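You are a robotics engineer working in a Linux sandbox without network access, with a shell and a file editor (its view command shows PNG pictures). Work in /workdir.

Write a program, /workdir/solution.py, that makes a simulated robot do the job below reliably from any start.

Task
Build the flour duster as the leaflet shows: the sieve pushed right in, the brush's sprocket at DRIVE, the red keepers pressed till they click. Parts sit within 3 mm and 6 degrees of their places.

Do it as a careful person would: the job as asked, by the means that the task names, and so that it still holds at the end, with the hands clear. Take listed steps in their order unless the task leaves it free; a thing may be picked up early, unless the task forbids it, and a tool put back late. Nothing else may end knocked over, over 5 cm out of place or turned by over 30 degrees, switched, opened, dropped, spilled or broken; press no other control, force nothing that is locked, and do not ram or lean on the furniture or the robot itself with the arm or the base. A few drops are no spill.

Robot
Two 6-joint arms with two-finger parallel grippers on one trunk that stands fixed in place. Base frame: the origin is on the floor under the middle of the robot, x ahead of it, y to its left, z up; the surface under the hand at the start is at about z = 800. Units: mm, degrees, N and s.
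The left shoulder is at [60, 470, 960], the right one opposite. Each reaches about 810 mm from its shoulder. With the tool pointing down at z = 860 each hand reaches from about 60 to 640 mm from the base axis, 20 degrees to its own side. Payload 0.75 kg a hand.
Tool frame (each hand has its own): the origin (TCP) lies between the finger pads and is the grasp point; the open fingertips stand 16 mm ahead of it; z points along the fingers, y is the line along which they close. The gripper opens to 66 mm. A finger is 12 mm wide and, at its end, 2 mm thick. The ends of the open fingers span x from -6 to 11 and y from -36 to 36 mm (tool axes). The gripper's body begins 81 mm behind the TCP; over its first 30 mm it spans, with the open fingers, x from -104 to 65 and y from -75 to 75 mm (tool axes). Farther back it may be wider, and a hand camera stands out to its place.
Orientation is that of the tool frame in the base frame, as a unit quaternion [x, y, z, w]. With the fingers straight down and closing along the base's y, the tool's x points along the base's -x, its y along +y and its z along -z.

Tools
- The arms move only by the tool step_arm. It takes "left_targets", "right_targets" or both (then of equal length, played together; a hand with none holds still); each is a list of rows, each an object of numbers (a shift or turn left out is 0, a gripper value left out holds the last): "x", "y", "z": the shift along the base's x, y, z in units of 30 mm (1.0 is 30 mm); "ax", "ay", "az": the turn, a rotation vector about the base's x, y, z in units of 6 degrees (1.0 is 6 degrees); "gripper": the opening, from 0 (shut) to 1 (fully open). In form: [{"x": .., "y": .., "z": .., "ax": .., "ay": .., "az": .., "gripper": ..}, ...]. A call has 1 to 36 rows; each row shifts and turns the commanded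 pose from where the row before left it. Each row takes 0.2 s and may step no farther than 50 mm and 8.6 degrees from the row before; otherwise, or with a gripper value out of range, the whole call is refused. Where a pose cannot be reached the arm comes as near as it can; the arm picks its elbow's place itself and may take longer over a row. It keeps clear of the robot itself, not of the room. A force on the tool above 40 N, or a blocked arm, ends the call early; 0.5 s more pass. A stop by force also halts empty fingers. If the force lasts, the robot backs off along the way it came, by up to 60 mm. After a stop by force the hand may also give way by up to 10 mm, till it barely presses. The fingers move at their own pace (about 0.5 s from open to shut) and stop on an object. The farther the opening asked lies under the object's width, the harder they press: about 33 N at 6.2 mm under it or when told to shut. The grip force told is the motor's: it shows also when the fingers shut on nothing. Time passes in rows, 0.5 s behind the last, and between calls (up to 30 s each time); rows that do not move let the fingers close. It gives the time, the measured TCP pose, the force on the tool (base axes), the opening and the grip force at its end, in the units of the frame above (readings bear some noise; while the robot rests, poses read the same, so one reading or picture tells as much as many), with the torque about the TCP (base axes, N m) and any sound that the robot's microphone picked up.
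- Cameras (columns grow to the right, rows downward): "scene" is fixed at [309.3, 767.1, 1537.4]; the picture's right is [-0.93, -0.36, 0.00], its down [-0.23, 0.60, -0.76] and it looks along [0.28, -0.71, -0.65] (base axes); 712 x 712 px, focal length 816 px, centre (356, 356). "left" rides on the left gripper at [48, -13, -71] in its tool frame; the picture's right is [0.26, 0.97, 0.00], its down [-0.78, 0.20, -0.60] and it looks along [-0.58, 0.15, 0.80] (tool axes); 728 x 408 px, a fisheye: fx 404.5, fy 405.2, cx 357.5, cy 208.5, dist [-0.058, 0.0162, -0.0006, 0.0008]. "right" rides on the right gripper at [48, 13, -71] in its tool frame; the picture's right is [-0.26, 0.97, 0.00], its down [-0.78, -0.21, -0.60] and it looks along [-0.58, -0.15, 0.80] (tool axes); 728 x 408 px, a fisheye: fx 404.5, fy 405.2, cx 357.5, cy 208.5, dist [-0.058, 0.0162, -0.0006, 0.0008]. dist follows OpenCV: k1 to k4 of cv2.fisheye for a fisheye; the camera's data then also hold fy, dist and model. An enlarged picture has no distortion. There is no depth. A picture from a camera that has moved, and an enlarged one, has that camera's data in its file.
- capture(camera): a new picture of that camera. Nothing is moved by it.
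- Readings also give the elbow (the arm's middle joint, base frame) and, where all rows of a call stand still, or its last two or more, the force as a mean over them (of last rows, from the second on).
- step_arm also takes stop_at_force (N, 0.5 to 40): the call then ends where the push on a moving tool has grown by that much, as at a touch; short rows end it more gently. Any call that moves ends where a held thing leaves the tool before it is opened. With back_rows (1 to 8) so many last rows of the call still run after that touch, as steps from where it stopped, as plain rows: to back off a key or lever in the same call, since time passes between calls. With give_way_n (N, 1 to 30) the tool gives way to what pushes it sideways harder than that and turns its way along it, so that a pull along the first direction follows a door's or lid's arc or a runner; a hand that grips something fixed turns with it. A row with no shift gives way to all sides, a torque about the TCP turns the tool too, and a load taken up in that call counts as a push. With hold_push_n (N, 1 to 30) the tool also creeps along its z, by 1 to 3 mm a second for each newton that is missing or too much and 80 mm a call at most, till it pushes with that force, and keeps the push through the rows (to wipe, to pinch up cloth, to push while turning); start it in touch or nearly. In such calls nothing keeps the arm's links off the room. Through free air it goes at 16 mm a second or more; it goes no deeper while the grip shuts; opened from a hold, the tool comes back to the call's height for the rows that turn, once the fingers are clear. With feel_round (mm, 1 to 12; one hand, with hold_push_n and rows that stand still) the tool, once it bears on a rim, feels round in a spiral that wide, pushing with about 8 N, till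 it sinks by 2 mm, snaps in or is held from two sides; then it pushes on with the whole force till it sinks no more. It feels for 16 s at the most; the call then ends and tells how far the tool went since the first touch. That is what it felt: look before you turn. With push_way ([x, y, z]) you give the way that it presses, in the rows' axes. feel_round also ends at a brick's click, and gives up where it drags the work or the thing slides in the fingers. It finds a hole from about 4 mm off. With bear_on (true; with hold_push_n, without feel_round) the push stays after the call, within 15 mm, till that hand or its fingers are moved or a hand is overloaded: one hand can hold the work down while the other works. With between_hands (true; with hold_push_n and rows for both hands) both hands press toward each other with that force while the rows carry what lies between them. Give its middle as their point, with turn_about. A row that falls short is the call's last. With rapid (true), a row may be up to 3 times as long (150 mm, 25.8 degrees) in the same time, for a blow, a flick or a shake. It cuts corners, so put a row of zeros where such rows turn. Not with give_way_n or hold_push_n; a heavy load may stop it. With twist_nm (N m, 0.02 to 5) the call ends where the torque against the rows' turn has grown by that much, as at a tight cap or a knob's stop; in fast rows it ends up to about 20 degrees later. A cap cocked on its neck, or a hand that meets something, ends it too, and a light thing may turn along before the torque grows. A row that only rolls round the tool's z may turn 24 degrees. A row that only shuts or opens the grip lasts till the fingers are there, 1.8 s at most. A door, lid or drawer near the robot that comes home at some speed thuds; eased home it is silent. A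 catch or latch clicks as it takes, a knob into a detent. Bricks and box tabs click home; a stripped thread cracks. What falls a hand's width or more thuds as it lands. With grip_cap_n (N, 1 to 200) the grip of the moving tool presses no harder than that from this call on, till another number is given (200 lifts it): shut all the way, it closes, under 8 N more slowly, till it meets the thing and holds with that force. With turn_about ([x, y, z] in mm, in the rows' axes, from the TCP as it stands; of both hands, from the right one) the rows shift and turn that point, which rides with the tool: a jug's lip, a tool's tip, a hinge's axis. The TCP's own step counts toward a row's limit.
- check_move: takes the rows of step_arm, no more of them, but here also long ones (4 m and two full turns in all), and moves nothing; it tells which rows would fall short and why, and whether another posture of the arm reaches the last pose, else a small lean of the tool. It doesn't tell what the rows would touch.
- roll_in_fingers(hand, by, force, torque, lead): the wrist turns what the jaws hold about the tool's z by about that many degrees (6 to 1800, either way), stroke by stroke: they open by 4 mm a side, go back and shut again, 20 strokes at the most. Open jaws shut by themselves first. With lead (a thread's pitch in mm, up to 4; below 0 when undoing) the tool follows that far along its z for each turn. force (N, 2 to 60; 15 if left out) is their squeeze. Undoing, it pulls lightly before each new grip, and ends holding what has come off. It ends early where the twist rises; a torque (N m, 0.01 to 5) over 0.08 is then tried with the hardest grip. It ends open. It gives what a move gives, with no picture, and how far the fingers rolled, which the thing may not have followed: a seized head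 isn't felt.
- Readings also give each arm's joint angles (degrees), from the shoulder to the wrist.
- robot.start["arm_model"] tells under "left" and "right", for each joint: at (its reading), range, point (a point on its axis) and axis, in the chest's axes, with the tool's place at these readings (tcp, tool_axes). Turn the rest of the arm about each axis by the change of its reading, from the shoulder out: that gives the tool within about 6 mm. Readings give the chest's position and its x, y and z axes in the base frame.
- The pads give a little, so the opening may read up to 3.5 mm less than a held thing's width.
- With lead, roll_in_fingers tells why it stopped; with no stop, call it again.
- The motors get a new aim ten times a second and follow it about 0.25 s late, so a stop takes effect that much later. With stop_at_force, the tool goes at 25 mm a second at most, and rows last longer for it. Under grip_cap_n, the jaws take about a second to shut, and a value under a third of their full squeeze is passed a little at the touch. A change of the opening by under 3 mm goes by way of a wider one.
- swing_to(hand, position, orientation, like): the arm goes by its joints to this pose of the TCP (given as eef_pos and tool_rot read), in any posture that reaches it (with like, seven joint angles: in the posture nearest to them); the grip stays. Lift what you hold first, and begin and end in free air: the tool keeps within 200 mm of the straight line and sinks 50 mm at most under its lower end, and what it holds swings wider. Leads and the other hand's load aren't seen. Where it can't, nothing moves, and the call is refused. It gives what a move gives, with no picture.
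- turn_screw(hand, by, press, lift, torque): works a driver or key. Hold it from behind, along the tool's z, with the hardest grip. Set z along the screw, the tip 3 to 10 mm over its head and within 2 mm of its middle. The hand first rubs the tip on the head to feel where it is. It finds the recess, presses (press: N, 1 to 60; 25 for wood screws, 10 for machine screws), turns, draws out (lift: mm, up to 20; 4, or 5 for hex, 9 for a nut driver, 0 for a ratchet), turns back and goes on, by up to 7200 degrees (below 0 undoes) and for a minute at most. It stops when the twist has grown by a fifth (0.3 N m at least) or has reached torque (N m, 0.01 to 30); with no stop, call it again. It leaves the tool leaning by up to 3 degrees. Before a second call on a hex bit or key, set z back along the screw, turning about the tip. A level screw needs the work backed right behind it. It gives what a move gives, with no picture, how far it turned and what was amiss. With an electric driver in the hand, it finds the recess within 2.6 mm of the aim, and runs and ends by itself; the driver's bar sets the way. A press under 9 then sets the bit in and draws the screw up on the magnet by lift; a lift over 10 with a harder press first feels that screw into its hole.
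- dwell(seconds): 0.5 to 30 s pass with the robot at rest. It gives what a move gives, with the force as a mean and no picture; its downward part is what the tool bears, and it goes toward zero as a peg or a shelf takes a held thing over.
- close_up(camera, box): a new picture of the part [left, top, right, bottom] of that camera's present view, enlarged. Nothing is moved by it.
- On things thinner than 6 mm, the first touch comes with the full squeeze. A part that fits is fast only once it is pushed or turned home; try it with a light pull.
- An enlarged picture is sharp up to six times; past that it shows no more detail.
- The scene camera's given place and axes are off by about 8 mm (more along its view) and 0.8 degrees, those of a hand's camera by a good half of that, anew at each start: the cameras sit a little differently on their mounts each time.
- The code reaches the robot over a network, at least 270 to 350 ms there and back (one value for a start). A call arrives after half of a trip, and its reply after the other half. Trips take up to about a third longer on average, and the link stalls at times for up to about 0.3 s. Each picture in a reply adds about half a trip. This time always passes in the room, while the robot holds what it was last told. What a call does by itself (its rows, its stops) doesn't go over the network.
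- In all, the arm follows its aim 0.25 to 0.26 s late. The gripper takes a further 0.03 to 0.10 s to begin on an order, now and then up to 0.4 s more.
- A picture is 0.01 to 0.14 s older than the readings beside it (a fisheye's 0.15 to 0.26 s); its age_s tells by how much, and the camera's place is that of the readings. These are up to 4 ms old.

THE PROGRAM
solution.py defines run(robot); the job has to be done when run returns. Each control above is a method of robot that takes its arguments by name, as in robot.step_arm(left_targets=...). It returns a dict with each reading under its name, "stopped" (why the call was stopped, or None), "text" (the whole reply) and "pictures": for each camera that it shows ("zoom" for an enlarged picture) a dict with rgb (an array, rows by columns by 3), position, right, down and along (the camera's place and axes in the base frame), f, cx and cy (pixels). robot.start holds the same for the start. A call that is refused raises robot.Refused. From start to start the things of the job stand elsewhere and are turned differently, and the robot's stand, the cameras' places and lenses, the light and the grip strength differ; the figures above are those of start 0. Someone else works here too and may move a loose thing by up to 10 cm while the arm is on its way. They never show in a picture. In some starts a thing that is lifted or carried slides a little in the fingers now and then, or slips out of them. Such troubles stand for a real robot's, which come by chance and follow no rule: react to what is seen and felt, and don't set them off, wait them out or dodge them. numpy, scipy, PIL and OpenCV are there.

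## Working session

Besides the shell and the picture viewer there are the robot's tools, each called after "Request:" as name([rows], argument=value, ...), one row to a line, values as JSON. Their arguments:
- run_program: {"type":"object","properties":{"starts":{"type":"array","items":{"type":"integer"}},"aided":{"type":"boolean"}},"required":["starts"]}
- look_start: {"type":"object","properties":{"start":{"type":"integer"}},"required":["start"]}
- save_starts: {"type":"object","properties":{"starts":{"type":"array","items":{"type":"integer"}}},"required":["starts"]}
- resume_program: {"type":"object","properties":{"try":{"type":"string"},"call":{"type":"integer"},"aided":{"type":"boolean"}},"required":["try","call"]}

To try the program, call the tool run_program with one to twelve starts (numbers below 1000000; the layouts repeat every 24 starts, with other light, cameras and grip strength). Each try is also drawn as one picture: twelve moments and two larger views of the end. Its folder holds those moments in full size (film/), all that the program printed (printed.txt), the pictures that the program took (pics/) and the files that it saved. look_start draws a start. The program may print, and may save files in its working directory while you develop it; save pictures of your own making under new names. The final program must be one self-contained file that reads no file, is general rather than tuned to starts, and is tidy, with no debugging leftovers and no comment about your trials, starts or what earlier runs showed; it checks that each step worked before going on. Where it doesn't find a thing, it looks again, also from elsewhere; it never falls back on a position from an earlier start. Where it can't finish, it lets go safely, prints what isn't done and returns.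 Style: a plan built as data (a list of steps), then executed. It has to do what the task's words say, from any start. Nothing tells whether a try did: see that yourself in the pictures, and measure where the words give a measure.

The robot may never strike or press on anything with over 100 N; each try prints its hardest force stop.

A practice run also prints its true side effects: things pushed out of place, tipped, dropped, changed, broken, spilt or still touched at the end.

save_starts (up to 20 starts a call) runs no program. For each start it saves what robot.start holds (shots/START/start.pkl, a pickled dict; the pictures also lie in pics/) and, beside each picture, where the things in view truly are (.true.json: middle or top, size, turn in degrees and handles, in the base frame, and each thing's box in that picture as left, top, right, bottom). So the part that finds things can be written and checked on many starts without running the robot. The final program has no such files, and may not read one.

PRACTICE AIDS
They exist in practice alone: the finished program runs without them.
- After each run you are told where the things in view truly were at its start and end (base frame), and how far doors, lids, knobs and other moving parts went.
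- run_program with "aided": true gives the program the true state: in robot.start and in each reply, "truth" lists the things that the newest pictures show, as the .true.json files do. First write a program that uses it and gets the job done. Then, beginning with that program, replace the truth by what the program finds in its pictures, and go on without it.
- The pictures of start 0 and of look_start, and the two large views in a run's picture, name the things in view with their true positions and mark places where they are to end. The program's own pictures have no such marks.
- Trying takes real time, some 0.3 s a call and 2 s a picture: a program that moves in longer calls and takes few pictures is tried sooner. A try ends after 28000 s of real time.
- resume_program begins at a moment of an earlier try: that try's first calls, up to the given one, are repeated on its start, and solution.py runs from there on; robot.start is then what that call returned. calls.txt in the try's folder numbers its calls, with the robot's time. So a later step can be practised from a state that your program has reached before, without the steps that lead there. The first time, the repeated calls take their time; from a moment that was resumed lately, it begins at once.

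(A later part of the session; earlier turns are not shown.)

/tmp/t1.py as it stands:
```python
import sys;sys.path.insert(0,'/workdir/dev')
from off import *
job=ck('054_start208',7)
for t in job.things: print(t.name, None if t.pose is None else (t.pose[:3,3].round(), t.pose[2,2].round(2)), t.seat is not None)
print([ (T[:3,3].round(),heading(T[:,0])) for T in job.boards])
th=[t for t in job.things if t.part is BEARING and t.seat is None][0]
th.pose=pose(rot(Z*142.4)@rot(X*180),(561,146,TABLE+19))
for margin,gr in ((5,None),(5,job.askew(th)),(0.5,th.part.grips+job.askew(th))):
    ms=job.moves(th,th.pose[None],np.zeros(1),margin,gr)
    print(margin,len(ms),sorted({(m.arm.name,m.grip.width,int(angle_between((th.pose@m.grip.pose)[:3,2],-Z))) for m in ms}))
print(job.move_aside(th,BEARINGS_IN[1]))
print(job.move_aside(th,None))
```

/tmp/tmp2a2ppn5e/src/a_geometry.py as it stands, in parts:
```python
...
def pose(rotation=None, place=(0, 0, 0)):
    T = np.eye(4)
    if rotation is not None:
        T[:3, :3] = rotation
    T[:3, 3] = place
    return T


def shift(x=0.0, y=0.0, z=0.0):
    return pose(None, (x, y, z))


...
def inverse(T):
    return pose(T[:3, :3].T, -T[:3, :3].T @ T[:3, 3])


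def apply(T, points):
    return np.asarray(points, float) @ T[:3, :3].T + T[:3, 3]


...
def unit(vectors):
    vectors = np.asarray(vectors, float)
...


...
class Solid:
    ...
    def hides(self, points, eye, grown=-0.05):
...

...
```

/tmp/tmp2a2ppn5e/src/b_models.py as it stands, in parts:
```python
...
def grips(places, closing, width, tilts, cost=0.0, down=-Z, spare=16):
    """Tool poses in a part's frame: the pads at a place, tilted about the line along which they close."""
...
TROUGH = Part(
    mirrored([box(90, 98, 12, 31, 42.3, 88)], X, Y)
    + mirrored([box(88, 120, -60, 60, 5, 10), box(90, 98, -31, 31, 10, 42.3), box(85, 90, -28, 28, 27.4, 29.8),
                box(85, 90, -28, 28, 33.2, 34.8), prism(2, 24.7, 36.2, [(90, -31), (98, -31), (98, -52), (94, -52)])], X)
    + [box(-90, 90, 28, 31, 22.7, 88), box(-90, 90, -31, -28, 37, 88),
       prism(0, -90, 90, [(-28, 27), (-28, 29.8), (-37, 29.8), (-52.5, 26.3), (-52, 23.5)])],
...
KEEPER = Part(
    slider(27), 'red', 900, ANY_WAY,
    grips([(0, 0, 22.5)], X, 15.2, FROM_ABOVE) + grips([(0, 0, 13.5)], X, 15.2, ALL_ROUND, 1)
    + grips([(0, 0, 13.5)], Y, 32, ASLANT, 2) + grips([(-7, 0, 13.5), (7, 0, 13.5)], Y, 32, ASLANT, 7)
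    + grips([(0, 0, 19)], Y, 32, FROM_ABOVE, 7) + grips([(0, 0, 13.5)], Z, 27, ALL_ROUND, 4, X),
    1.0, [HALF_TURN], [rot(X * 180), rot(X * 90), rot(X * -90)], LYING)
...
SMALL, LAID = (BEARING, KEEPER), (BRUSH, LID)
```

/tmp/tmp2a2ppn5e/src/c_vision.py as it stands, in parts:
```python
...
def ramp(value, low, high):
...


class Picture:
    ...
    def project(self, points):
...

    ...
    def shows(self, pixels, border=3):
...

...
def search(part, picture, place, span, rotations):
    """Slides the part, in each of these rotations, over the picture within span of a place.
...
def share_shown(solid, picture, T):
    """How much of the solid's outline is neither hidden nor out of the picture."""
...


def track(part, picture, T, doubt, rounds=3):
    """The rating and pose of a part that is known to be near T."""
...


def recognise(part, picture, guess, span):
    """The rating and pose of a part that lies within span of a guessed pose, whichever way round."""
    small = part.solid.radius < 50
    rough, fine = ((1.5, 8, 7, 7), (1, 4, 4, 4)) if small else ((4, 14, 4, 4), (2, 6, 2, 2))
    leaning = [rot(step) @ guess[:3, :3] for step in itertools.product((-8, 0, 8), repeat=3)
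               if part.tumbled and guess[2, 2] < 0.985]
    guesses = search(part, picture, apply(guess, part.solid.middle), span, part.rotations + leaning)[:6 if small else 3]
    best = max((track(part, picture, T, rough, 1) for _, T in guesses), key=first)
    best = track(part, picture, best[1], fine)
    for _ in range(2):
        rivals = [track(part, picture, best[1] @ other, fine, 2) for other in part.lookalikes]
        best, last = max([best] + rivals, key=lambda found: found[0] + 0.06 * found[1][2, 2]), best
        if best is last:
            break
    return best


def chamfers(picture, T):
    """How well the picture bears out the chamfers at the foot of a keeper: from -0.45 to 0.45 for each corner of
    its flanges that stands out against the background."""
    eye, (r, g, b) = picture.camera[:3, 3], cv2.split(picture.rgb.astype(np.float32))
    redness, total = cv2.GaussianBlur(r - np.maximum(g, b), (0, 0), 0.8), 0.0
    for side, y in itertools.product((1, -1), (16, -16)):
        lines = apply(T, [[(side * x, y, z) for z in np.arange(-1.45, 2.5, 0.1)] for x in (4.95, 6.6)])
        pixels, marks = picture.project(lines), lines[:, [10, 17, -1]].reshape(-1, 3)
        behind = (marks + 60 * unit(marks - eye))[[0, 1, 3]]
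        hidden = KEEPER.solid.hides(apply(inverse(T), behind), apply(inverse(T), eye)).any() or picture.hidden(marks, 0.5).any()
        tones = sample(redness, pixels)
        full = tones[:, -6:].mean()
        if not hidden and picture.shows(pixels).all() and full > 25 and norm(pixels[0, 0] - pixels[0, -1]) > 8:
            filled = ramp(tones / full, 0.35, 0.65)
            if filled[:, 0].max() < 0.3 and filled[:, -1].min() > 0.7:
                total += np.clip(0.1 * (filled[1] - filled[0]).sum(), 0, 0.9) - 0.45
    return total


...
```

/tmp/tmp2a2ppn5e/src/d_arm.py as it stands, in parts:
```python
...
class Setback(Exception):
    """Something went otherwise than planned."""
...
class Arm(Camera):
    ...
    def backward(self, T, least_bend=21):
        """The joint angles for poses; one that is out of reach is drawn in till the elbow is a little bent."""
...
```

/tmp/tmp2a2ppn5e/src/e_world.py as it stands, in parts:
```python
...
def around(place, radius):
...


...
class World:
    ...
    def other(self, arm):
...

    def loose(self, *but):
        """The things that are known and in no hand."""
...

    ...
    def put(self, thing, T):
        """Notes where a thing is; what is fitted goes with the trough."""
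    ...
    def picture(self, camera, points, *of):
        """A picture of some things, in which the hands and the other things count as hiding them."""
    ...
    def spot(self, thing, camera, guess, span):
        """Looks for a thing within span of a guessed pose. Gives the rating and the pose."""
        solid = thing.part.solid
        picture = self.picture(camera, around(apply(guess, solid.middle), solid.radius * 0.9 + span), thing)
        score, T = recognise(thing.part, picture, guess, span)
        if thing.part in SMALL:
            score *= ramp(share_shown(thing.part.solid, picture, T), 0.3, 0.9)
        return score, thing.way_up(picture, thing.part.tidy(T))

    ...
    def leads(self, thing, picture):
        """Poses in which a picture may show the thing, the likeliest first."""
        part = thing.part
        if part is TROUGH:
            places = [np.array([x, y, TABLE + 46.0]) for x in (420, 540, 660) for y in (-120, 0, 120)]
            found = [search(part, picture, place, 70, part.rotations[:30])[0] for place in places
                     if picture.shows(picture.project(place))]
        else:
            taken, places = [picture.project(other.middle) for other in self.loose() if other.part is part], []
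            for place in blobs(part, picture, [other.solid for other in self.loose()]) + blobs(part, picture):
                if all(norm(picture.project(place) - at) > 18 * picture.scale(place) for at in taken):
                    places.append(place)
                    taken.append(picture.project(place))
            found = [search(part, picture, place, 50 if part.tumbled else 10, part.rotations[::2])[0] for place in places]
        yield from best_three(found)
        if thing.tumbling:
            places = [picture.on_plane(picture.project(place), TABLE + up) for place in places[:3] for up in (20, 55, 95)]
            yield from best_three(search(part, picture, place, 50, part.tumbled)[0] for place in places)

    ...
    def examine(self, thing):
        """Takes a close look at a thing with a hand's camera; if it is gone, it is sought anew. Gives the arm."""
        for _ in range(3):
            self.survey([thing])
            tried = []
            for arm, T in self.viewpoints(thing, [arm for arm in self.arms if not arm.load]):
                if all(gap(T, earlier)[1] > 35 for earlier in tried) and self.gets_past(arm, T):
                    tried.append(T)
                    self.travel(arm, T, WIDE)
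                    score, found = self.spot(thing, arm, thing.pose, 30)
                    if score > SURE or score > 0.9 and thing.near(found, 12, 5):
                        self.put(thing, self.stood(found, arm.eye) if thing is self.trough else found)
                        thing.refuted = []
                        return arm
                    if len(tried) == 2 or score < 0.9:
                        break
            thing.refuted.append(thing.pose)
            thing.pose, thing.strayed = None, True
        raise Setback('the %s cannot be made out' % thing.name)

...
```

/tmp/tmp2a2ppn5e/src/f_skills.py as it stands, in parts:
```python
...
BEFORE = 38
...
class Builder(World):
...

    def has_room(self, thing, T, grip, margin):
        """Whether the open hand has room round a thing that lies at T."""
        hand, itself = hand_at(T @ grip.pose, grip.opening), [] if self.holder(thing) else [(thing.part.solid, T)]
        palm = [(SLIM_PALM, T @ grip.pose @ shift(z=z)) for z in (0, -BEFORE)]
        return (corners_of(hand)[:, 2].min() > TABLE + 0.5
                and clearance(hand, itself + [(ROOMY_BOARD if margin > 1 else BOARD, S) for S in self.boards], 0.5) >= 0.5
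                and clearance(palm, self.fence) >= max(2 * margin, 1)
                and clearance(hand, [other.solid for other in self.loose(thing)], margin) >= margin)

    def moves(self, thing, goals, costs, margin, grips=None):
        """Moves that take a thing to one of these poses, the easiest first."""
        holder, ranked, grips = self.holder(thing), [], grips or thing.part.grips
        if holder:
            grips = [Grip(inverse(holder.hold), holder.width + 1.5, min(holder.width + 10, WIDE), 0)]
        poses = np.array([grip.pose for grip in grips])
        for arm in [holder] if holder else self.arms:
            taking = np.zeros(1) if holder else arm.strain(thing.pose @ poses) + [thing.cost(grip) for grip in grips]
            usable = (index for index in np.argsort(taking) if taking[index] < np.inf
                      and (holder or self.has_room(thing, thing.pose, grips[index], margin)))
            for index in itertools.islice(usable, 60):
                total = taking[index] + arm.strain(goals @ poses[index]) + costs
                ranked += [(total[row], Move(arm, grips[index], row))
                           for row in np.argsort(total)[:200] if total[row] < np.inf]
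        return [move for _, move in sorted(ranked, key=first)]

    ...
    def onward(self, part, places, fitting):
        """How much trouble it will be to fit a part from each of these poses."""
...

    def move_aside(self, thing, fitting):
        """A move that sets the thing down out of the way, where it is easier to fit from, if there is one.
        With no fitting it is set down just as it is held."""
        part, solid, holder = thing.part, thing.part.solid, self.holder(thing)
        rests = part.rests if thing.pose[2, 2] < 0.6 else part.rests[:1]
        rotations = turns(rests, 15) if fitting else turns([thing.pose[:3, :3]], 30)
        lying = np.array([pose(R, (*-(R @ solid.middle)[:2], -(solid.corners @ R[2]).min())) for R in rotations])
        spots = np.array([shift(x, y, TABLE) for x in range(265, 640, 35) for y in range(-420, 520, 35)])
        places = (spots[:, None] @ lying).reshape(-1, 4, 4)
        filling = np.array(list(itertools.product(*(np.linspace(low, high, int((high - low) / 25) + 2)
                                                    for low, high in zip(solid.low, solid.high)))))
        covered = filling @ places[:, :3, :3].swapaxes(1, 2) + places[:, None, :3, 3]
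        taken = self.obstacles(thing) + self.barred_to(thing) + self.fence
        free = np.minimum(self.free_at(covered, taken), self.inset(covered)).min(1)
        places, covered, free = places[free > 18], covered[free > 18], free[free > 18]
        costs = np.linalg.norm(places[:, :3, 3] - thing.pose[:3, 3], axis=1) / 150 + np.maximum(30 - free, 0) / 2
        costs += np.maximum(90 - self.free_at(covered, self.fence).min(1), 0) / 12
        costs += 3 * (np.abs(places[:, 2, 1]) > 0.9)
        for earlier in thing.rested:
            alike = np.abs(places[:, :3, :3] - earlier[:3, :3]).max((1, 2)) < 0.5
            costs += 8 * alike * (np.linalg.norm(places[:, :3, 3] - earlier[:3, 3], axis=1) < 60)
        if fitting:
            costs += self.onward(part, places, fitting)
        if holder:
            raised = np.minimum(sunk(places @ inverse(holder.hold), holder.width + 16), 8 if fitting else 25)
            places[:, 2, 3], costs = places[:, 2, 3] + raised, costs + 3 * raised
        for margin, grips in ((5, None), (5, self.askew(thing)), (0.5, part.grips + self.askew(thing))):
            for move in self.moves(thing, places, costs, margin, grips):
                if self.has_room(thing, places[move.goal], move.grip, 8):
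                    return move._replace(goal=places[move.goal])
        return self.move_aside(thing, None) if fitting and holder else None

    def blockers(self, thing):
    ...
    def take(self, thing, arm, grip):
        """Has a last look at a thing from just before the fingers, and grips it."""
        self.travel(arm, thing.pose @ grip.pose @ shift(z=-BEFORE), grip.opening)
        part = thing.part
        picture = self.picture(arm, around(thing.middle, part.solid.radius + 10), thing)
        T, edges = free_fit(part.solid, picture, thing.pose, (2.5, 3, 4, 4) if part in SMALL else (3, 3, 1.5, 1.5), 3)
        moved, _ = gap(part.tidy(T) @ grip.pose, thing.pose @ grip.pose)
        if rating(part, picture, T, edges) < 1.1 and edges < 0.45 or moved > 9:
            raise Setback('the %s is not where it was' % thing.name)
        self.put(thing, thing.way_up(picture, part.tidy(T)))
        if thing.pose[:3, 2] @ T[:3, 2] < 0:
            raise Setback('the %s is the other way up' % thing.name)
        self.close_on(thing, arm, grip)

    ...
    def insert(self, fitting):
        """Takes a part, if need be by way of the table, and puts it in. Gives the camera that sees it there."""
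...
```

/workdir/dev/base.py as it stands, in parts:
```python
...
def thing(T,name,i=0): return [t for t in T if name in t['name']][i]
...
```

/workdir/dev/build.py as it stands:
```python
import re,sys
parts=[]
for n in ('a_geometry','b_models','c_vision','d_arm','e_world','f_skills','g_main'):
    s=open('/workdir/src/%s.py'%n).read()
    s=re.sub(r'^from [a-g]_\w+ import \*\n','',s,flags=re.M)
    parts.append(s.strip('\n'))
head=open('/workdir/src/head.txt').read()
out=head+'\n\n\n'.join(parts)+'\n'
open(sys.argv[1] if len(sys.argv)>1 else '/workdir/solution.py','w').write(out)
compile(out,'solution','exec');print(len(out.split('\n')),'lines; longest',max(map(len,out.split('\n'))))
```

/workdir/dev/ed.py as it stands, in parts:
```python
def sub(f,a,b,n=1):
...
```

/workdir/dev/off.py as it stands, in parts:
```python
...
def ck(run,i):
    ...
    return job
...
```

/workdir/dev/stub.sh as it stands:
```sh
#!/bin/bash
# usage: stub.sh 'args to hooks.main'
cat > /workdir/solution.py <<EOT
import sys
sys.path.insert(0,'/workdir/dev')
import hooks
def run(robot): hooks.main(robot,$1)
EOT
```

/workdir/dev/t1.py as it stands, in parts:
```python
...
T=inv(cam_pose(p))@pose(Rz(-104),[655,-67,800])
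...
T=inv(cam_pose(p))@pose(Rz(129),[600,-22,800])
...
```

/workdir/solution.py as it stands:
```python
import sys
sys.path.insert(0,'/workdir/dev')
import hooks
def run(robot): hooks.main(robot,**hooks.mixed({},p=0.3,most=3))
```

```bash
cd /workdir; cat > /tmp/e1.py <<'E'
import sys;sys.path.insert(0,'/workdir/dev')
from ed import *
sub('src/c_vision.py',"""    guesses = search(part, picture, apply(guess, part.solid.middle), span, part.rotations + leaning)[:6 if small else 3]
    best = max((track(part, picture, T, rough, 1) for _, T in guesses), key=first)
""","""    likely = search(part, picture, apply(guess, part.solid.middle), span, part.rotations + leaning)[:6 if small else 3]
    best = max((track(part, picture, T, rough, 1) for T in [guess] + [T for _, T in likely]), key=first)
""")
sub('src/c_vision.py',"""        behind = (marks + 60 * unit(marks - eye))[[0, 1, 3]]
        hidden = KEEPER.solid.hides(apply(inverse(T), behind), apply(inverse(T), eye)).any() or picture.hidden(marks, 0.5).any()
""","""        behind = apply(inverse(T), (marks + 60 * unit(marks - eye))[[0, 1, 3]])
        hidden = KEEPER.solid.hides(behind, apply(inverse(T), eye)).any() or picture.hidden(marks, 0.5).any()
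""")
sub('src/e_world.py',"""        if thing.part in SMALL:
            score *= ramp(share_shown(thing.part.solid, picture, T), 0.3, 0.9)
""","""        score *= ramp(share_shown(solid, picture, T), *((0.3, 0.9) if thing.part in SMALL else (0.1, 0.25)))
""")
sub('src/e_world.py',"""                    if len(tried) == 2 or score < 0.9:
""","""                    if len(tried) >= (3 if thing is self.trough else 2 if score > 0.9 else 1):
""")
sub('src/e_world.py',"""        if part is TROUGH:
            places = [""","""        if part is TROUGH:
            yield from (T for T in thing.refuted[:1] if picture.shows(picture.project(T[:3, 3])))
            places = [""")
sub('src/f_skills.py','''    def move_aside(self, thing, fitting):
        """A move that sets the thing down out of the way, where it is easier to fit from, if there is one.
        With no fitting it is set down just as it is held."""
        part, solid, holder = thing.part, thing.part.solid, self.holder(thing)
        rests = part.rests if thing.pose[2, 2] < 0.6 else part.rests[:1]
''','''    def move_aside(self, thing, fitting):
        """A move that sets the thing down out of the way, where it is easier to fit from, if there is one.
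        With no fitting it is set down the same way up: close by if it is held, else where a hand has most play."""
        part, solid, holder, toppled = thing.part, thing.part.solid, self.holder(thing), thing.pose[2, 2] < 0.6
        rests = part.rests if toppled else part.rests[:1]
''')
sub('src/f_skills.py','''            costs += self.onward(part, places, fitting)
''','''            costs += self.onward(part, places, fitting)
        elif not holder:
            costs += np.maximum(70 - free, 0) / 10
            costs += np.min([np.abs(np.hypot(*(places[:, :2, 3] - arm.shoulder[:2]).T) - 380) for arm in self.arms], 0) / 30
''')
sub('src/f_skills.py',"""        return self.move_aside(thing, None) if fitting and holder else None
""","""        return self.move_aside(thing, None) if fitting and (holder or toppled) else None
""")
E
python /tmp/e1.py; python /tmp/t1.py | tail -16 | head -9; grep -n "^def \|^class " dev/hooks.py; sed -n '/^def main/,$p' dev/hooks.py
```

```text
5 60 [('left', 15.2, 7), ('left', 15.2, 15), ('left', 15.2, 22), ('left', 15.2, 30), ('left', 15.2, 37), ('left', 15.2, 45), ('left', 15.2, 52), ('left', 32, 30), ('left', 32, 37), ('left', 32, 45)]
0.5 60 [('left', 15.2, 7), ('left', 15.2, 15), ('left', 15.2, 22), ('left', 15.2, 30), ('left', 15.2, 37), ('left', 15.2, 45), ('left', 15.2, 52), ('left', 32, 30), ('left', 32, 37), ('left', 32, 45)]
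Move(arm=<d_arm.Arm object at 0x7f7d55441400>, grip=Grip(pose=array([[-0.4,  0.9, -0.2,  2.5],
       [-0.8, -0.4, -0.3,  5.7],
       [-0.4, -0. ,  0.9, -1.8],
       [ 0. ,  0. ,  0. ,  1. ]]), width=15.2, opening=37.2, cost=1.7777777777777777), goal=array([[  0.9,   0.4,   0. , 405. ],
       [  0.4,  -0.9,  -0. , 315. ],
       [  0. ,   0. ,  -1. , 818.2],
       [  0. ,   0. ,   0. ,   1. ]]))
12:def say(*a): print('[%d %.0fs]'%(S.n,S.t),*a,file=LOG)
15:class Robot:
28:def vec(T): return np.r_[T[:3,3],rotvec(T)]
29:def where(T): return '(%.1f %.1f %.1f y%.1f t%.1f)'%(*(T[:3,3]-(0,0,800)),heading(T[:,0]),angle_between(T[:3,2],Z))
32:def err(name,part,T):
37:def shot(picture,items,tag):
44:def wrap_(cls,name,after=None,before=None):
53:def keep(r,*a,**k): S.last=r
55:def seen(tag):
60:def ff(r,solid,picture,T0,*a,**k):
67:def hb(job,arm,*a,**k): S.hold=arm.hold
68:def ha(r,job,arm,*a,**k):
71:def cf(r,*a,**k): S.best=r[1]
75:def bo(x):
77:def bo(x):
80:def lb(job,*a,**k): S.tr=job.trough.pose
81:def la(r,job,cam,thing,*a,**k):
86:def ia(r,job,thing,f,cam):
92:def sb(arm,*a,**k): S.n0=S.n
101:def fa(r,arm,path,*a,**k):
104:def tk(job,thing,arm,g): say('take',thing.name,arm.name,'w%.0f'%g.width,'pad',apply(g.pose,PAD),'tilt %.0f'%angle_between((thing.pose@g.pose)[:3,2],-Z),'q',arm.backward(thing.pose@g.pose).round())
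110:class Pk(pickle.Pickler):
117:class Un(pickle.Unpickler):
122:def checkpoint(job,i): Pk(open('ck_%d.pkl'%i,'wb')).dump((job,S.n));say('== step',i,PLAN[i][0] if i<len(PLAN) else 'end')
123:def printed(*a):
128:def main(robot,resume=None,upto=99,extra=None,quiet=False,begin=None,tries=6):
146:def forced_drops(table):
155:def wrong_views(table):
167:def regrips(count):
189:def map_body(job):
204:def drill(table):
207:def random_drops(p=0.22,most=3):
217:def mixed(table,**k):
220:def shed_test(order):
def main(robot,resume=None,upto=99,extra=None,quiet=False,begin=None,tries=6):
    S.robot=robot=Robot(robot);i0=0;S.quiet=quiet
    try:
        if resume:
            d,i0=resume;job,S.n=Un(open('/workdir/runs/%s/ck_%d.pkl'%(d,i0),'rb')).load()
        else: job=Builder(robot,FITTINGS)
        if begin: begin(job)
        for i,(name,step) in list(enumerate(PLAN))[i0:upto]:
            checkpoint(job,i)
            if not carry_out(job,name,step,tries):
                printed('Not done:',name)
                if hasattr(job,'give_up'): job.give_up()
                break
        else: checkpoint(job,i+1) if upto>i0 else 0
        if extra: extra(job)
    except Exception:
        say(traceback.format_exc());print(traceback.format_exc()[-500:])
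    say('cpu %.0f'%time.process_time())
def forced_drops(table):
    """dev: let go of a part at its hover pose, once, to practise the recovery"""
    start=int(os.getcwd().split('start')[-1]);todo=[table[start]] if start in table else []
    def after(r,job,arm,f,tw):
        if todo and arm.load.name==todo[0][0]:
            say('FORCED DROP',todo[0]);off=todo.pop()[1]
            if any(off): arm.go(shift(*job.trough.pose[:3,:3]@off)@arm.tcp)
            arm.jaws(arm.width+14);arm.go(shift(z=25)@arm.tcp);arm.jaws(0);arm.go(shift(z=-25)@arm.tcp);raise Setback('forced drop')
    return lambda job: wrap_(Builder,'line_up',after)
def wrong_views(table):
    """dev: spoil the n-th sighting of the trough"""
    start=int(os.getcwd().split('start')[-1]);n=[0];f=World.spot
    def spot(job,thing,*a):
        s,T=f(job,thing,*a)
        if sys._getframe(1).f_code.co_name=='note':
            n[0]+=1
            if n[0] in table[start]: say('SPOILT');T=shift(7,-3,0.5)@T
        return s,T
    World.spot=spot
wrap_(Builder,'clinging',lambda r,job,t,arm:(say('CLINGING' if r else 'free',r,'%.1fs'%S.dt),shot(S.last,[t.solid],'cling%d_'%r+t.name)))
wrap_(Thing,'way_up',lambda r,t,p,T:t.part is KEEPER and say('  way_up','%.2f'%t.footing,'FLIP' if r[:3,2]@T[:3,2]<0 else ''))
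def regrips(count):
    """dev: many grips across the bearing's length"""
    def f(job):
        chance=np.random.default_rng(int(os.getcwd().split('start')[-1]))
        thing=min((t for t in job.things if t.part is BEARING),key=lambda t:t.pose[0,3])
        def once(job):
            holder=job.holder(thing)
            if holder: return job.put_aside(thing,None)
            job.examine(thing);solid=BEARING.solid
            rests=[UPRIGHT] if thing.pose[2,2]<0.6 else [LYING[0]]
            lying=np.array([pose(R,(*-(R@solid.middle)[:2],-(solid.corners@R[2]).min())) for R in turns(rests,15)])
            spots=np.array([shift(x,y,TABLE) for x in range(290,420,30) for y in range(100,380,40)])
            places=(spots[:,None]@lying).reshape(-1,4,4)
            places=places[np.minimum(job.free_at(places[:,:3,3],job.obstacles(thing)+job.fence),job.inset(places[:,:3,3]))>45]
            gs=[g for g in BEARING.grips if g.width==32 and g.cost<5]
            for m in job.moves(thing,places,chance.uniform(0,3,len(places)),5,gs):
                if job.has_room(thing,places[m.goal],m.grip,8):
                    job.take(thing,m.arm,m.grip);job.lift(m.arm);job.set_down(m.arm,places[m.goal]);return
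            job.put_aside(thing,job.fitting_of(thing))
        for i in range(count):
            checkpoint(job,99);carry_out(job,'regrip',once,2)
    return f
def map_body(job):
    """dev: which tool poses are refused"""
    chance=np.random.default_rng(int(os.getcwd().split('start')[-1]));out=[]
    job.stand_clear()
    for arm in job.arms:
        job.travel(arm,pose(aimed(0,0),(420,200*arm.sign,950)));n=0
        while n<350:
            z=chance.choice([815,830,880,950,1030]);T=pose(aimed(chance.uniform(-90,90),chance.uniform(0,60),chance.uniform(-180,180)),(chance.uniform(150,400),chance.uniform(-150,450)*arm.sign,z))
            if arm.strain(T)>12 or apply(T,-Z*WRIST)[0]>260: continue
            n+=1;A=arm.reading;step=np.r_[(T[:3,3]-A[:3,3])/30,rotvec(T@inverse(A))/6]
            try: r=S.robot.r.check_move(**{arm.name+'_targets':[dict(zip(('x','y','z','ax','ay','az'),map(float,step)))]})['text']
            except S.robot.Refused as e: r='REFUSED %s'%e
            out.append((arm.name,T,arm.backward(T,0),r))
        job.park(arm)
    pickle.dump(out,open('body.pkl','wb'))
def drill(table):
    start=int(os.getcwd().split('start')[-1])
    return dict(quiet=True,tries=5,begin=forced_drops(table),upto={'sieve':6,'bearing':7,'brush':9,'keeper':10}.get(table.get(start,[0])[0],99))
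def random_drops(p=0.22,most=3):
    """dev: let go of a part somewhere along a carry"""
    chance=np.random.default_rng(int(os.getcwd().split('start')[-1]));left=[most];f=Arm.follow
    def follow(arm,path,*a,**k):
        if arm.load and left[0] and len(path)>6 and sys._getframe(1).f_code.co_name=='travel' and chance.uniform()<p:
            left[0]-=1;n=int(chance.uniform(0.15,1)*len(path))+1
            f(arm,path[:n]);say('FORCED DROP',arm.load.name,n,len(path),where(arm.tcp@arm.hold))
            arm.jaws(66);arm.go(shift(z=25)@arm.tcp);arm.jaws(0);raise Setback('forced drop')
        return f(arm,path,*a,**k)
    Arm.follow=follow
def mixed(table,**k):
    start=int(os.getcwd().split('start')[-1])
    return drill(table) if start in table else dict(quiet=True,tries=8,begin=lambda job:random_drops(**k))
def shed_test(order):
    def f(job):
        arm=job.left
        for a in job.arms: a.read(S.robot.start);a.play,a.push=np.zeros((2,6))
        down=arm.tcp@shift(z=35)
        def stuck():
            arm.whole();b=min((t for t in S.truth if 'shaft' in t['name']),key=lambda t:norm(t['centre']-arm.tcp[:3,3]))
            print('bearing',b['centre'],'tcp',arm.tcp[:3,3]);return b['centre'][2]>820
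        for how in order:
            if not stuck(): return
            print('try',how)
            if how[0]=='wipe':
                low=shift(z=-how[1])@down;arm.go(down,low,low@shift(*how[2])@turn(Z,how[3]),pace=4,pressing=True)
            if how[0]=='shake':
                arm.go(shift(z=20)@down);s=down[:3,:3]@how[1]/30
                arm.send([dict(zip('xyz',map(float,s*k))) for k in (1,0,-1,0)*3],rapid=True)
            if how[0]=='jaws':
                arm.go(shift(z=3)@down);arm.jaws(how[1]);arm.jaws(how[2])
            arm.go(down@shift(z=-35))
        stuck()
    return f
```

```bash
cd /workdir; python dev/build.py dev/solution_new.py; dev/stub.sh "**hooks.mixed({209:('lid',(22,0,0)),210:('lid',(-12,9,0))},p=0.3,most=3)"
```

```text
2228 lines; longest 125
```

Request:
run_program(starts=[208,217,209,210], aided=true)

```text
start 208: the program ran to its end; ended at 518 s after 231 calls; force stops 0; side effects: none; picture: runs/055_start208/film.png
truly, at the start (base frame, mm): flour duster trough middle [684.0, 75.0, 844.0], turned 156.0 degrees; sieve drawer middle [543.0, 498.0, 814.0], turned -172.0 degrees; shaft bearing middle [499.0, 98.0, 809.0], turned 20.0 degrees; shaft bearing middle [585.0, 213.0, 809.0], turned 25.0 degrees; brush roller middle [571.0, -262.0, 833.0], turned -82.0 degrees; duster lid middle [742.0, -301.0, 824.0], turned -96.0 degrees; bearing keeper middle [634.0, 386.0, 821.0], turned 99.0 degrees; bearing keeper middle [502.0, 181.0, 813.0], turned -115.0 degrees; green parts board middle [690.0, 379.0, 808.0], turned -91.0 degrees; green fittings board middle [644.0, -248.0, 818.0], turned -82.0 degrees
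truly, at the end (base frame, mm): flour duster trough middle [410.0, 32.0, 844.0], turned -145.0 degrees; sieve drawer middle [396.0, 51.0, 837.0], turned -145.0 degrees; shaft bearing middle [493.0, 161.0, 808.0], turned -89.0 degrees; shaft bearing middle [487.0, 85.0, 851.0], turned 35.0 degrees; brush roller middle [571.0, -262.0, 833.0], turned -82.0 degrees; duster lid middle [742.0, -301.0, 824.0], turned -96.0 degrees; bearing keeper middle [634.0, 386.0, 821.0], turned 99.0 degrees; bearing keeper middle [495.0, 196.0, 813.0], turned -136.0 degrees
truly, parts that move: dial turns from 0 (shut) to 355 (open) degrees: 0 at the start, 0 to 0 on the way, 0 at the end

start 217: the program ran to its end; ended at 517 s after 240 calls; force stops 0; side effects: none; picture: runs/055_start217/film.png
truly, at the start (base frame, mm): flour duster trough middle [617.0, 7.0, 844.0], turned 176.0 degrees; sieve drawer middle [711.0, 320.0, 824.0], turned -90.0 degrees; shaft bearing middle [462.0, 277.0, 809.0], turned 163.0 degrees; shaft bearing middle [540.0, 241.0, 817.0], turned 155.0 degrees; brush roller middle [530.0, -245.0, 833.0], turned -101.0 degrees; duster lid middle [666.0, -322.0, 824.0], turned -72.0 degrees; bearing keeper middle [566.0, 343.0, 821.0], turned 76.0 degrees; bearing keeper middle [542.0, 144.0, 813.0], turned 69.0 degrees; green fittings board middle [604.0, -255.0, 818.0], turned -101.0 degrees
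truly, at the end (base frame, mm): flour duster trough middle [379.0, 36.0, 844.0], turned -146.0 degrees; sieve drawer middle [367.0, 56.0, 837.0], turned -146.0 degrees; shaft bearing middle [301.0, -17.0, 851.0], turned -146.0 degrees; brush roller middle [376.0, 33.0, 856.0], turned -146.0 degrees; duster lid middle [378.0, 35.0, 896.0], turned 34.0 degrees; bearing keeper middle [457.0, 88.0, 874.0], turned 34.0 degrees; bearing keeper middle [301.0, -16.0, 874.0], turned 34.0 degrees
truly, parts that move: dial turns from 0 (shut) to 355 (open) degrees: 0 at the start, 0 to 0 on the way, 0 at the end

start 209: the program ran to its end; ended at 617 s after 294 calls; force stops 0; side effects: none; picture: runs/055_start209/film.png
truly, at the start (base frame, mm): flour duster trough middle [571.0, -53.0, 844.0], turned 157.0 degrees; sieve drawer middle [635.0, 381.0, 815.0], turned 81.0 degrees; shaft bearing middle [514.0, 251.0, 817.0], turned 112.0 degrees; shaft bearing middle [589.0, 92.0, 809.0], turned -59.0 degrees; brush roller middle [561.0, -346.0, 833.0], turned -89.0 degrees; duster lid middle [666.0, -438.0, 824.0], turned -91.0 degrees; bearing keeper middle [445.0, 373.0, 813.0], turned -10.0 degrees; bearing keeper middle [527.0, 296.0, 821.0], turned -32.0 degrees; tool box lid middle [570.0, 885.0, 975.0], turned to -0.0 degrees (shut 0.0, open 100.0); dial middle [540.0, 550.0, 848.0], turned to 0.0 degrees (shut 0.0, open 355.0); steel tool box middle [575.0, 894.0, 885.0], turned -90.0 degrees; kitchen timer middle [540.0, 550.0, 817.0], turned -90.0 degrees
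truly, at the end (base frame, mm): flour duster trough middle [385.0, 51.0, 844.0], turned -148.0 degrees; sieve drawer middle [373.0, 71.0, 837.0], turned -148.0 degrees; shaft bearing middle [466.0, 100.0, 851.0], turned 32.0 degrees; shaft bearing middle [306.0, 1.0, 851.0], turned -148.0 degrees; brush roller middle [383.0, 48.0, 856.0], turned -148.0 degrees; duster lid middle [385.0, 50.0, 896.0], turned 32.0 degrees; bearing keeper middle [465.0, 100.0, 874.0], turned 32.0 degrees; bearing keeper middle [305.0, 1.0, 874.0], turned -148.0 degrees
truly, parts that move: tool box lid turns from 0 (shut) to 100 (open) degrees: -0 at the start, -0 to -0 on the way, -0 at the end; dial turns from 0 (shut) to 355 (open) degrees: 0 at the start, 0 to 0 on the way, 0 at the end

start 210: the program ran to its end; ended at 655 s after 311 calls; force stops 0; side effects: none; picture: runs/055_start210/film.png
truly, at the start (base frame, mm): flour duster trough middle [628.0, 24.0, 844.0], turned -97.0 degrees; sieve drawer middle [669.0, 295.0, 824.0], turned 77.0 degrees; shaft bearing middle [535.0, 415.0, 817.0], turned -103.0 degrees; shaft bearing middle [461.0, 61.0, 809.0], turned -15.0 degrees; brush roller middle [537.0, -267.0, 833.0], turned -96.0 degrees; duster lid middle [459.0, -248.0, 821.0], turned 86.0 degrees; bearing keeper middle [431.0, 300.0, 813.0], turned -84.0 degrees; bearing keeper middle [461.0, 220.0, 813.0], turned 6.0 degrees; green parts board middle [635.0, 330.0, 808.0], turned -93.0 degrees; dial middle [540.0, 600.0, 848.0], turned to 0.0 degrees (shut 0.0, open 355.0)
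truly, at the end (base frame, mm): flour duster trough middle [392.0, 50.0, 844.0], turned -144.0 degrees; sieve drawer middle [379.0, 70.0, 837.0], turned -144.0 degrees; shaft bearing middle [468.0, 106.0, 851.0], turned -144.0 degrees; shaft bearing middle [316.0, -5.0, 851.0], turned 35.0 degrees; brush roller middle [389.0, 48.0, 856.0], turned -144.0 degrees; duster lid middle [393.0, 51.0, 896.0], turned 36.0 degrees; bearing keeper middle [468.0, 106.0, 874.0], turned -143.0 degrees; bearing keeper middle [316.0, -5.0, 874.0], turned 36.0 degrees
truly, parts that move: dial turns from 0 (shut) to 355 (open) degrees: 0 at the start, 0 to 0 on the way, 0 at the end
```

```bash
cd /workdir; for s in 208 217 209 210; do echo == $s; grep "PRINT\|FORCED\|Error" runs/055_start$s/trace.txt | cut -c1-200; done; grep -v "== step\|  ray" runs/055_start208/trace.txt | awk -F'[][ ]' '$2>=148 && $2<=235' | cut -c1-170 | head -70
```

```text
== 208
[46 95s] PRINT bring the trough within reach: the bearing is not where it was
[120 243s] FORCED DROP bearing 8 12 (472.3 161.9 110.1 y49.1 t0.3)
[123 247s] PRINT seat the bearing opposite DRIVE: forced drop
[158 313s] PRINT seat the bearing at DRIVE: the bearing is not where it was
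[168 341s] PRINT seat the bearing at DRIVE: the bearing is not where it was
[178 369s] PRINT seat the bearing at DRIVE: the bearing is not where it was
[188 396s] PRINT seat the bearing at DRIVE: the bearing is not where it was
[198 424s] PRINT seat the bearing at DRIVE: the bearing is not where it was
[208 453s] PRINT seat the bearing at DRIVE: the bearing is not where it was
[218 481s] PRINT seat the bearing at DRIVE: the bearing is not where it was
[228 508s] PRINT seat the bearing at DRIVE: the bearing is not where it was
[230 511s] PRINT Not done: seat the bearing at DRIVE
== 217
[39 91s] PRINT bring the trough within reach: the trough is not where it was
== 209
[245 506s] FORCED DROP ('lid', (22, 0, 0))
[250 519s] PRINT put the lid on: forced drop
[263 553s] PRINT put the lid on: the lid does not sit in its place
== 210
[258 541s] FORCED DROP ('lid', (-12, 9, 0))
[263 550s] PRINT put the lid on: forced drop
[278 585s] PRINT put the lid on: the lid does not sit in its place
[148 291s]   home_in True 2 [0.2 0.3 1.4] [-0.2 -0.2 -0.1]
[149 293s]   push lag [-0.3  0.2 -0.8] F [2.1, -2.8, 4.3] w 14.3
[150 296s]   push lag [-0.3  0.2 -3.6] F [3.9, -3.5, 11.8] w 14.3
[154 300s] trough by left 0.54 moved [-0.4  0.6 -1.  -0.1 -0.2  0. ] (408.9 34.2 -0.2 y-144.9 t0.1) err [-1.1  2.2 -0.2] y0 tilt 0
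[154 300s] INSPECT bearing left 0.55 [ 0.1 -0.5  0.2 -0.7 -0.1 -0.2] err [-0.9  2.9  0.4] y-0 tilt 0
[154 300s]   MISFIT [0.1 0.5] [ 0.1 -0.5  0.2 -0.7 -0.1 -0.2]
[156 305s] spot bearing left 1.94 (489.7 156.0 8.7 y150.4 t90.0) err [-0.8  3.8  0.7] y59 tilt 90 1.1s
[156 305s] move_aside 1.5s
[156 305s] take bearing left w32 pad [0.  0.  9.3] tilt 52 q [-17.  47.  80. -59.  68. 120.]
[158 313s] refine bearing edges 0.11 rating -0.05 (477.9 162.8 17.4 y-0.6 t89.1) moved 16.2 6.0 err [-11.8  10.3   9.6] y88 tilt 90
[158 313s] PRINT seat the bearing at DRIVE: the bearing is not where it was
[163 325s] spot trough right 1.85 (409.1 35.5 -0.3 y-145.4 t0.4) err [-1.2  3.6 -0.3] y-0 tilt 0 0.6s
[166 332s] spot bearing left 1.88 (489.6 156.1 8.5 y158.1 t90.0) err [-0.9  3.9  0.6] y67 tilt 90 1.1s
[166 332s] move_aside 1.5s
[166 332s] take bearing left w32 pad [0.  0.  9.3] tilt 52 q [-17.  47.  80. -59.  68. 120.]
[168 341s] refine bearing edges 0.00 rating -0.04 (489.5 156.1 8.7 y143.8 t89.9) moved 0.2 0.2 err [-1.   3.8  0.8] y53 tilt 90
[168 341s] PRINT seat the bearing at DRIVE: the bearing is not where it was
[173 353s] spot trough right 1.83 (409.1 35.5 -0.5 y-145.3 t0.4) err [-1.2  3.6 -0.5] y-0 tilt 0 0.8s
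[176 360s] spot bearing left 1.91 (489.5 156.0 8.5 y142.5 t89.9) err [-1.   3.7  0.5] y51 tilt 90 1.5s
[176 360s] move_aside 1.9s
[176 360s] take bearing left w32 pad [0.  0.  9.3] tilt 52 q [-17.  47.  80. -59.  68. 120.]
[178 369s] refine bearing edges 0.23 rating 0.09 (490.0 154.5 15.7 y55.5 t81.5) moved 7.4 9.9 err [-1.1  2.3  9.1] y-36 tilt 90
[178 369s] PRINT seat the bearing at DRIVE: the bearing is not where it was
[183 381s] spot trough right 1.91 (409.3 35.2 -0.9 y-145.3 t0.4) err [-1.   3.4 -0.9] y-0 tilt 0 0.5s
[186 388s] spot bearing left 1.90 (489.7 155.8 8.7 y162.2 t90.0) err [-0.8  3.6  0.7] y71 tilt 90 1.0s
[186 388s] move_aside 1.4s
[186 388s] take bearing left w32 pad [0.  0.  9.3] tilt 52 q [-17.  47.  80. -59.  68. 120.]
[188 396s] refine bearing edges 0.00 rating -0.05 (489.5 155.9 8.6 y-176.5 t90.1) moved 0.2 0.1 err [-1.   3.7  0.6] y-88 tilt 90
[188 396s] PRINT seat the bearing at DRIVE: the bearing is not where it was
[193 408s] spot trough right 1.89 (409.0 35.4 -0.6 y-145.3 t0.4) err [-1.2  3.5 -0.6] y-0 tilt 0 0.6s
[196 415s] spot bearing left 1.94 (489.8 155.8 8.4 y133.3 t89.9) err [-0.7  3.5  0.4] y42 tilt 90 1.2s
[196 415s] move_aside 2.0s
[196 415s] take bearing left w32 pad [0.  0.  9.3] tilt 52 q [-17.  47.  80. -59.  68. 120.]
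[198 424s] refine bearing edges 0.08 rating 0.12 (482.7 159.3 11.4 y77.4 t88.6) moved 8.5 3.0 err [-7.4  6.9  3.6] y-14 tilt 90
[198 424s] PRINT seat the bearing at DRIVE: the bearing is not where it was
[203 436s] spot trough right 1.90 (408.9 35.4 -0.6 y-145.4 t0.4) err [-1.3  3.5 -0.6] y-0 tilt 0 0.8s
[206 444s] spot bearing left 1.91 (489.5 156.0 8.6 y160.9 t90.0) err [-1.   3.7  0.7] y70 tilt 90 1.3s
[206 444s] move_aside 2.1s
[206 444s] take bearing left w32 pad [0.  0.  9.3] tilt 52 q [-17.  47.  80. -59.  68. 120.]
[208 453s] refine bearing edges 0.00 rating -0.06 (489.5 156.0 8.3 y91.5 t89.8) moved 0.4 0.3 err [-1.   3.7  0.3] y0 tilt 90
[208 453s] PRINT seat the bearing at DRIVE: the bearing is not where it was
[213 465s] spot trough right 1.88 (409.1 35.4 -0.8 y-145.4 t0.4) err [-1.2  3.5 -0.8] y-0 tilt 0 0.8s
[216 472s] spot bearing left 1.92 (489.4 155.7 8.7 y166.9 t90.0) err [-1.1  3.5  0.7] y76 tilt 90 1.0s
[216 472s] move_aside 1.6s
[216 472s] take bearing left w32 pad [0.  0.  9.3] tilt 53 q [-17.  47.  80. -59.  68. 120.]
[218 481s] refine bearing edges 0.05 rating 0.09 (478.4 161.6 14.0 y162.6 t90.1) moved 13.6 3.7 err [-11.6   9.2   6. ] y72 tilt 90
[218 481s] PRINT seat the bearing at DRIVE: the bearing is not where it was
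[223 492s] spot trough right 1.92 (409.3 35.4 -0.9 y-145.4 t0.4) err [-1.   3.5 -0.9] y-0 tilt 0 0.6s
[226 500s] spot bearing left 1.89 (489.5 155.7 8.7 y150.8 t89.9) err [-1.   3.5  0.7] y60 tilt 90 1.1s
[226 500s] move_aside 1.8s
[226 500s] take bearing left w32 pad [0.  0.  9.3] tilt 52 q [-17.  47.  80. -59.  68. 120.]
[228 508s] refine bearing edges 0.02 rating 0.03 (481.7 159.0 9.3 y-42.9 t90.0) moved 8.4 3.3 err [-8.3  6.6  1.3] y46 tilt 90
[228 508s] PRINT seat the bearing at DRIVE: the bearing is not where it was
[230 511s] PRINT Not done: seat the bearing at DRIVE
[231 518s] cpu 87
```

```bash
cd /workdir; grep -v "== step\|  ray" runs/055_start208/trace.txt | awk -F'[][ ]' '$2>=42 && $2<=56' | cut -c1-170; grep -v "== step\|  ray" runs/055_start217/trace.txt | awk -F'[][ ]' '$2>=36 && $2<=45' | cut -c1-170; F=runs/055_start208/fits; python mont.py v/a.png 3 500 $F/156_spot_bearing.jpg $F/168_refine_bearing.jpg $F/046_refine_bearing.jpg
```

```text
[42 84s] spot bearing left 1.81 (583.0 217.4 -0.1 y25.3 t0.4) err [-2.   4.5 -0. ] y0 tilt 0 1.3s
[42 84s] ROOM (297.5 -483.4 0.0 y0.3 t0.0)
[44 90s] spot bearing left 2.01 (498.3 102.5 1.0 y19.8 t0.3) err [-0.7  4.5  1.1] y-0 tilt 0 1.5s
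[44 90s] move_aside 0.6s
[44 90s] take bearing left w15 pad [0.  0.  7.5] tilt 15 q [-37.  44.  70. -10.  54.  38.]
[46 95s] refine bearing edges 0.01 rating 0.08 (503.0 105.6 -0.1 y20.4 t0.6) moved 5.7 0.9 err [ 76.9 -21.4   0. ] y-3 tilt 0
[46 95s] PRINT bring the trough within reach: the bearing is not where it was
[50 102s] spot trough left 1.94 (683.1 79.1 0.4 y156.1 t0.3) err [-0.7  4.3  0.4] y0 tilt 0 0.9s
[52 106s] spot bearing left 0.30 (464.7 96.3 1.4 y105.4 t20.0) err [ 41.7 -30.1   0.9] y82 tilt 0 1.2s
[55 111s] spot bearing scene 1.56 (423.3 136.7 11.4 y22.8 t1.1) err [-2.7  9.9 11.5] y-0 tilt 0 1.0s
[36 69s] spot bearing scene 2.00 (545.1 238.2 9.0 y154.2 t0.6) err [ 5.  -2.7  1.1] y-1 tilt 0 1.0s
[37 69s] spot bearing scene 2.08 (467.0 275.0 1.6 y163.1 t0.4) err [ 4.9 -2.   1.7] y0 tilt 0 1.1s
[37 69s] ROOM (247.2 -538.8 0.0 y-0.3 t0.0)
[37 69s] stroke 24 of 24 to (385.0 50.0 0.0 y-146.0 t0.0) goal (385.0 50.0 0.0 y-146.0 t0.0)
[37 69s] take trough left w62 pad [40.  0. 79.] tilt 53 q [-52.  56.  48.  52.  48. 106.]
[39 91s] refine trough edges 0.10 rating 0.34 (625.6 1.6 1.6 y176.9 t3.7) moved 5.3 3.8 err [-23.2  44.8   1.5] y-9 tilt 0
[39 91s] PRINT bring the trough within reach: the trough is not where it was
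[43 100s] spot trough left 0.84 (674.3 -44.9 -1.0 y-175.5 t0.6) err [28.7 -1.7 -1. ] y-1 tilt 0 0.8s
[45 104s] spot trough left 1.73 (649.6 -46.9 0.4 y5.2 t0.2) err [ 3.7 -4.1  0.4] y179 tilt 0 0.7s
[45 104s] stroke 14 of 30 to (510.8 16.7 0.0 y166.6 t0.0) goal (385.0 35.0 0.0 y-146.0 t0.0)
[45 104s] take trough right w62 pad [40.  0. 79.] tilt 53 q [ 46.  52.  56. -53.  41.  73.]
```

View /workdir/v/a.png

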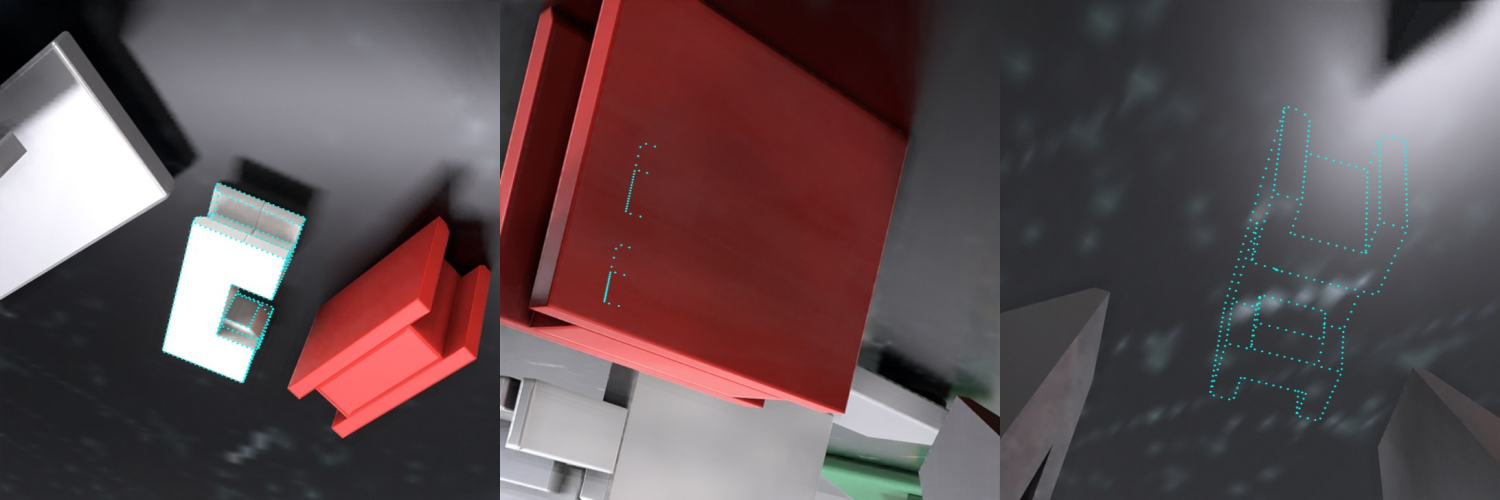

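```bash
cd /workdir; cat > /tmp/e2.py <<'E'
import sys;sys.path.insert(0,'/workdir/dev')
from ed import *
sub('src/f_skills.py','''    def has_room(self, thing, T, grip, margin):
        """Whether the open hand has room round a thing that lies at T."""
''','''    def in_sight(self, thing, arm, grip):
        """Whether the hand's camera sees most of a small part on the table from just before a grip."""
        if thing.part not in SMALL or thing.seat is not None:
            return True
        eye = apply(thing.pose @ grip.pose @ shift(z=-BEFORE) @ arm.fix, arm.lens.camera[:3, 3])
        return all(solid.hides(apply(inverse(T), around(thing.middle, 8)), apply(inverse(T), eye)).mean() < 0.4
                   for solid, T in (other.solid for other in self.loose(thing)))

    def has_room(self, thing, T, grip, margin):
        """Whether the open hand has room round a thing that lies at T."""
''')
sub('src/f_skills.py','''            usable = (index for index in np.argsort(taking) if taking[index] < np.inf
                      and (holder or self.has_room(thing, thing.pose, grips[index], margin)))
''','''            usable = (index for index in np.argsort(taking) if taking[index] < np.inf
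                      and (holder or self.has_room(thing, thing.pose, grips[index], margin)
                           and (margin < 0 or self.in_sight(thing, arm, grips[index]))))
''')
sub('src/f_skills.py','''            raise Setback('the %s is not where it was' % thing.name)
        self.put(thing, thing.way_up''','''            arm.balked.append(arm.backward(thing.pose @ grip.pose) - arm.offsets)
            raise Setback('the %s is not where it was' % thing.name)
        self.put(thing, thing.way_up''')
E
python /tmp/e2.py; cat > /tmp/t1.py <<'E'
import sys;sys.path.insert(0,'/workdir/dev')
from off import *
job=ck('055_start208',7)
th=[t for t in job.things if t.part is BEARING and t.seat is None][0]
print(th.pose)
t=time.time();m=job.move_aside(th,BEARINGS_IN[1]);print(time.time()-t)
print(m.arm.name,m.grip.width,m.arm.backward(th.pose@m.grip.pose).round(),m.goal)
E
python /tmp/t1.py; grep -n "def hides" -A22 src/a_geometry.py
```

```text
[[ -0.   -1.    0.3 489.1]
 [ -0.    0.3   1.  156.4]
 [ -1.    0.   -0.  807.8]
 [  0.    0.    0.    1. ]]
1.9198017120361328
left 32 [-21.  43.  80. -44.  62. -72.] [[ -0.5   0.9   0.  475. ]
 [ -0.9  -0.5   0.  245. ]
 [  0.    0.    1.  800. ]
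 [  0.    0.    0.    1. ]]
176:    def hides(self, points, eye, grown=-0.05):
177-        start = np.tensordot(points, self.planes[..., :3], (1, 2)) + self.planes[..., 3] - grown
178-        rate = self.planes[..., :3] @ eye + self.planes[..., 3] - grown - start
179-        at = -start / np.where(np.abs(rate) < 1e-9, 1e-9, rate)
180-        enter, leave = np.where(rate < 0, at, 0).max(2), np.where(rate >= 0, at, 1).min(2)
181-        return (np.maximum(enter, 0) < np.minimum(leave, 1)).any(1)
182-
183-    def edges_seen(self, eye, most, among=True):
184-        """The numbers of so many edge points, at the most, that are seen from a place."""
185-        facing = np.einsum('nfj,nj->nf', self.normals, eye - self.points) > 0
186-        seen = thinned(np.flatnonzero(np.where(self.sharp, facing.any(1), facing[:, 0] != facing[:, 1]) & among), most)
187-        return seen[~self.hides(self.points[seen], eye)]
188-
189-
190-def thinned(values, most):
191-    return values[np.linspace(0, len(values) - 1, min(most, len(values))).astype(int)]
192-
193-
194-def clearance(these, those, enough=20.0):
195-    """The least gap between two lists of (solid, pose), as far as it is under enough."""
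196-    least = enough
197-    for one, other in itertools.product(these, those):
198-        if norm(apply(one[1], one[0].middle) - apply(other[1], other[0].middle)) < one[0].radius + other[0].radius + least:
```

```bash
cd /workdir; python dev/build.py; cp solution.py dev/solution_056.py; python -m pyflakes solution.py 2>/dev/null | head
```

```text
2238 lines; longest 125
```

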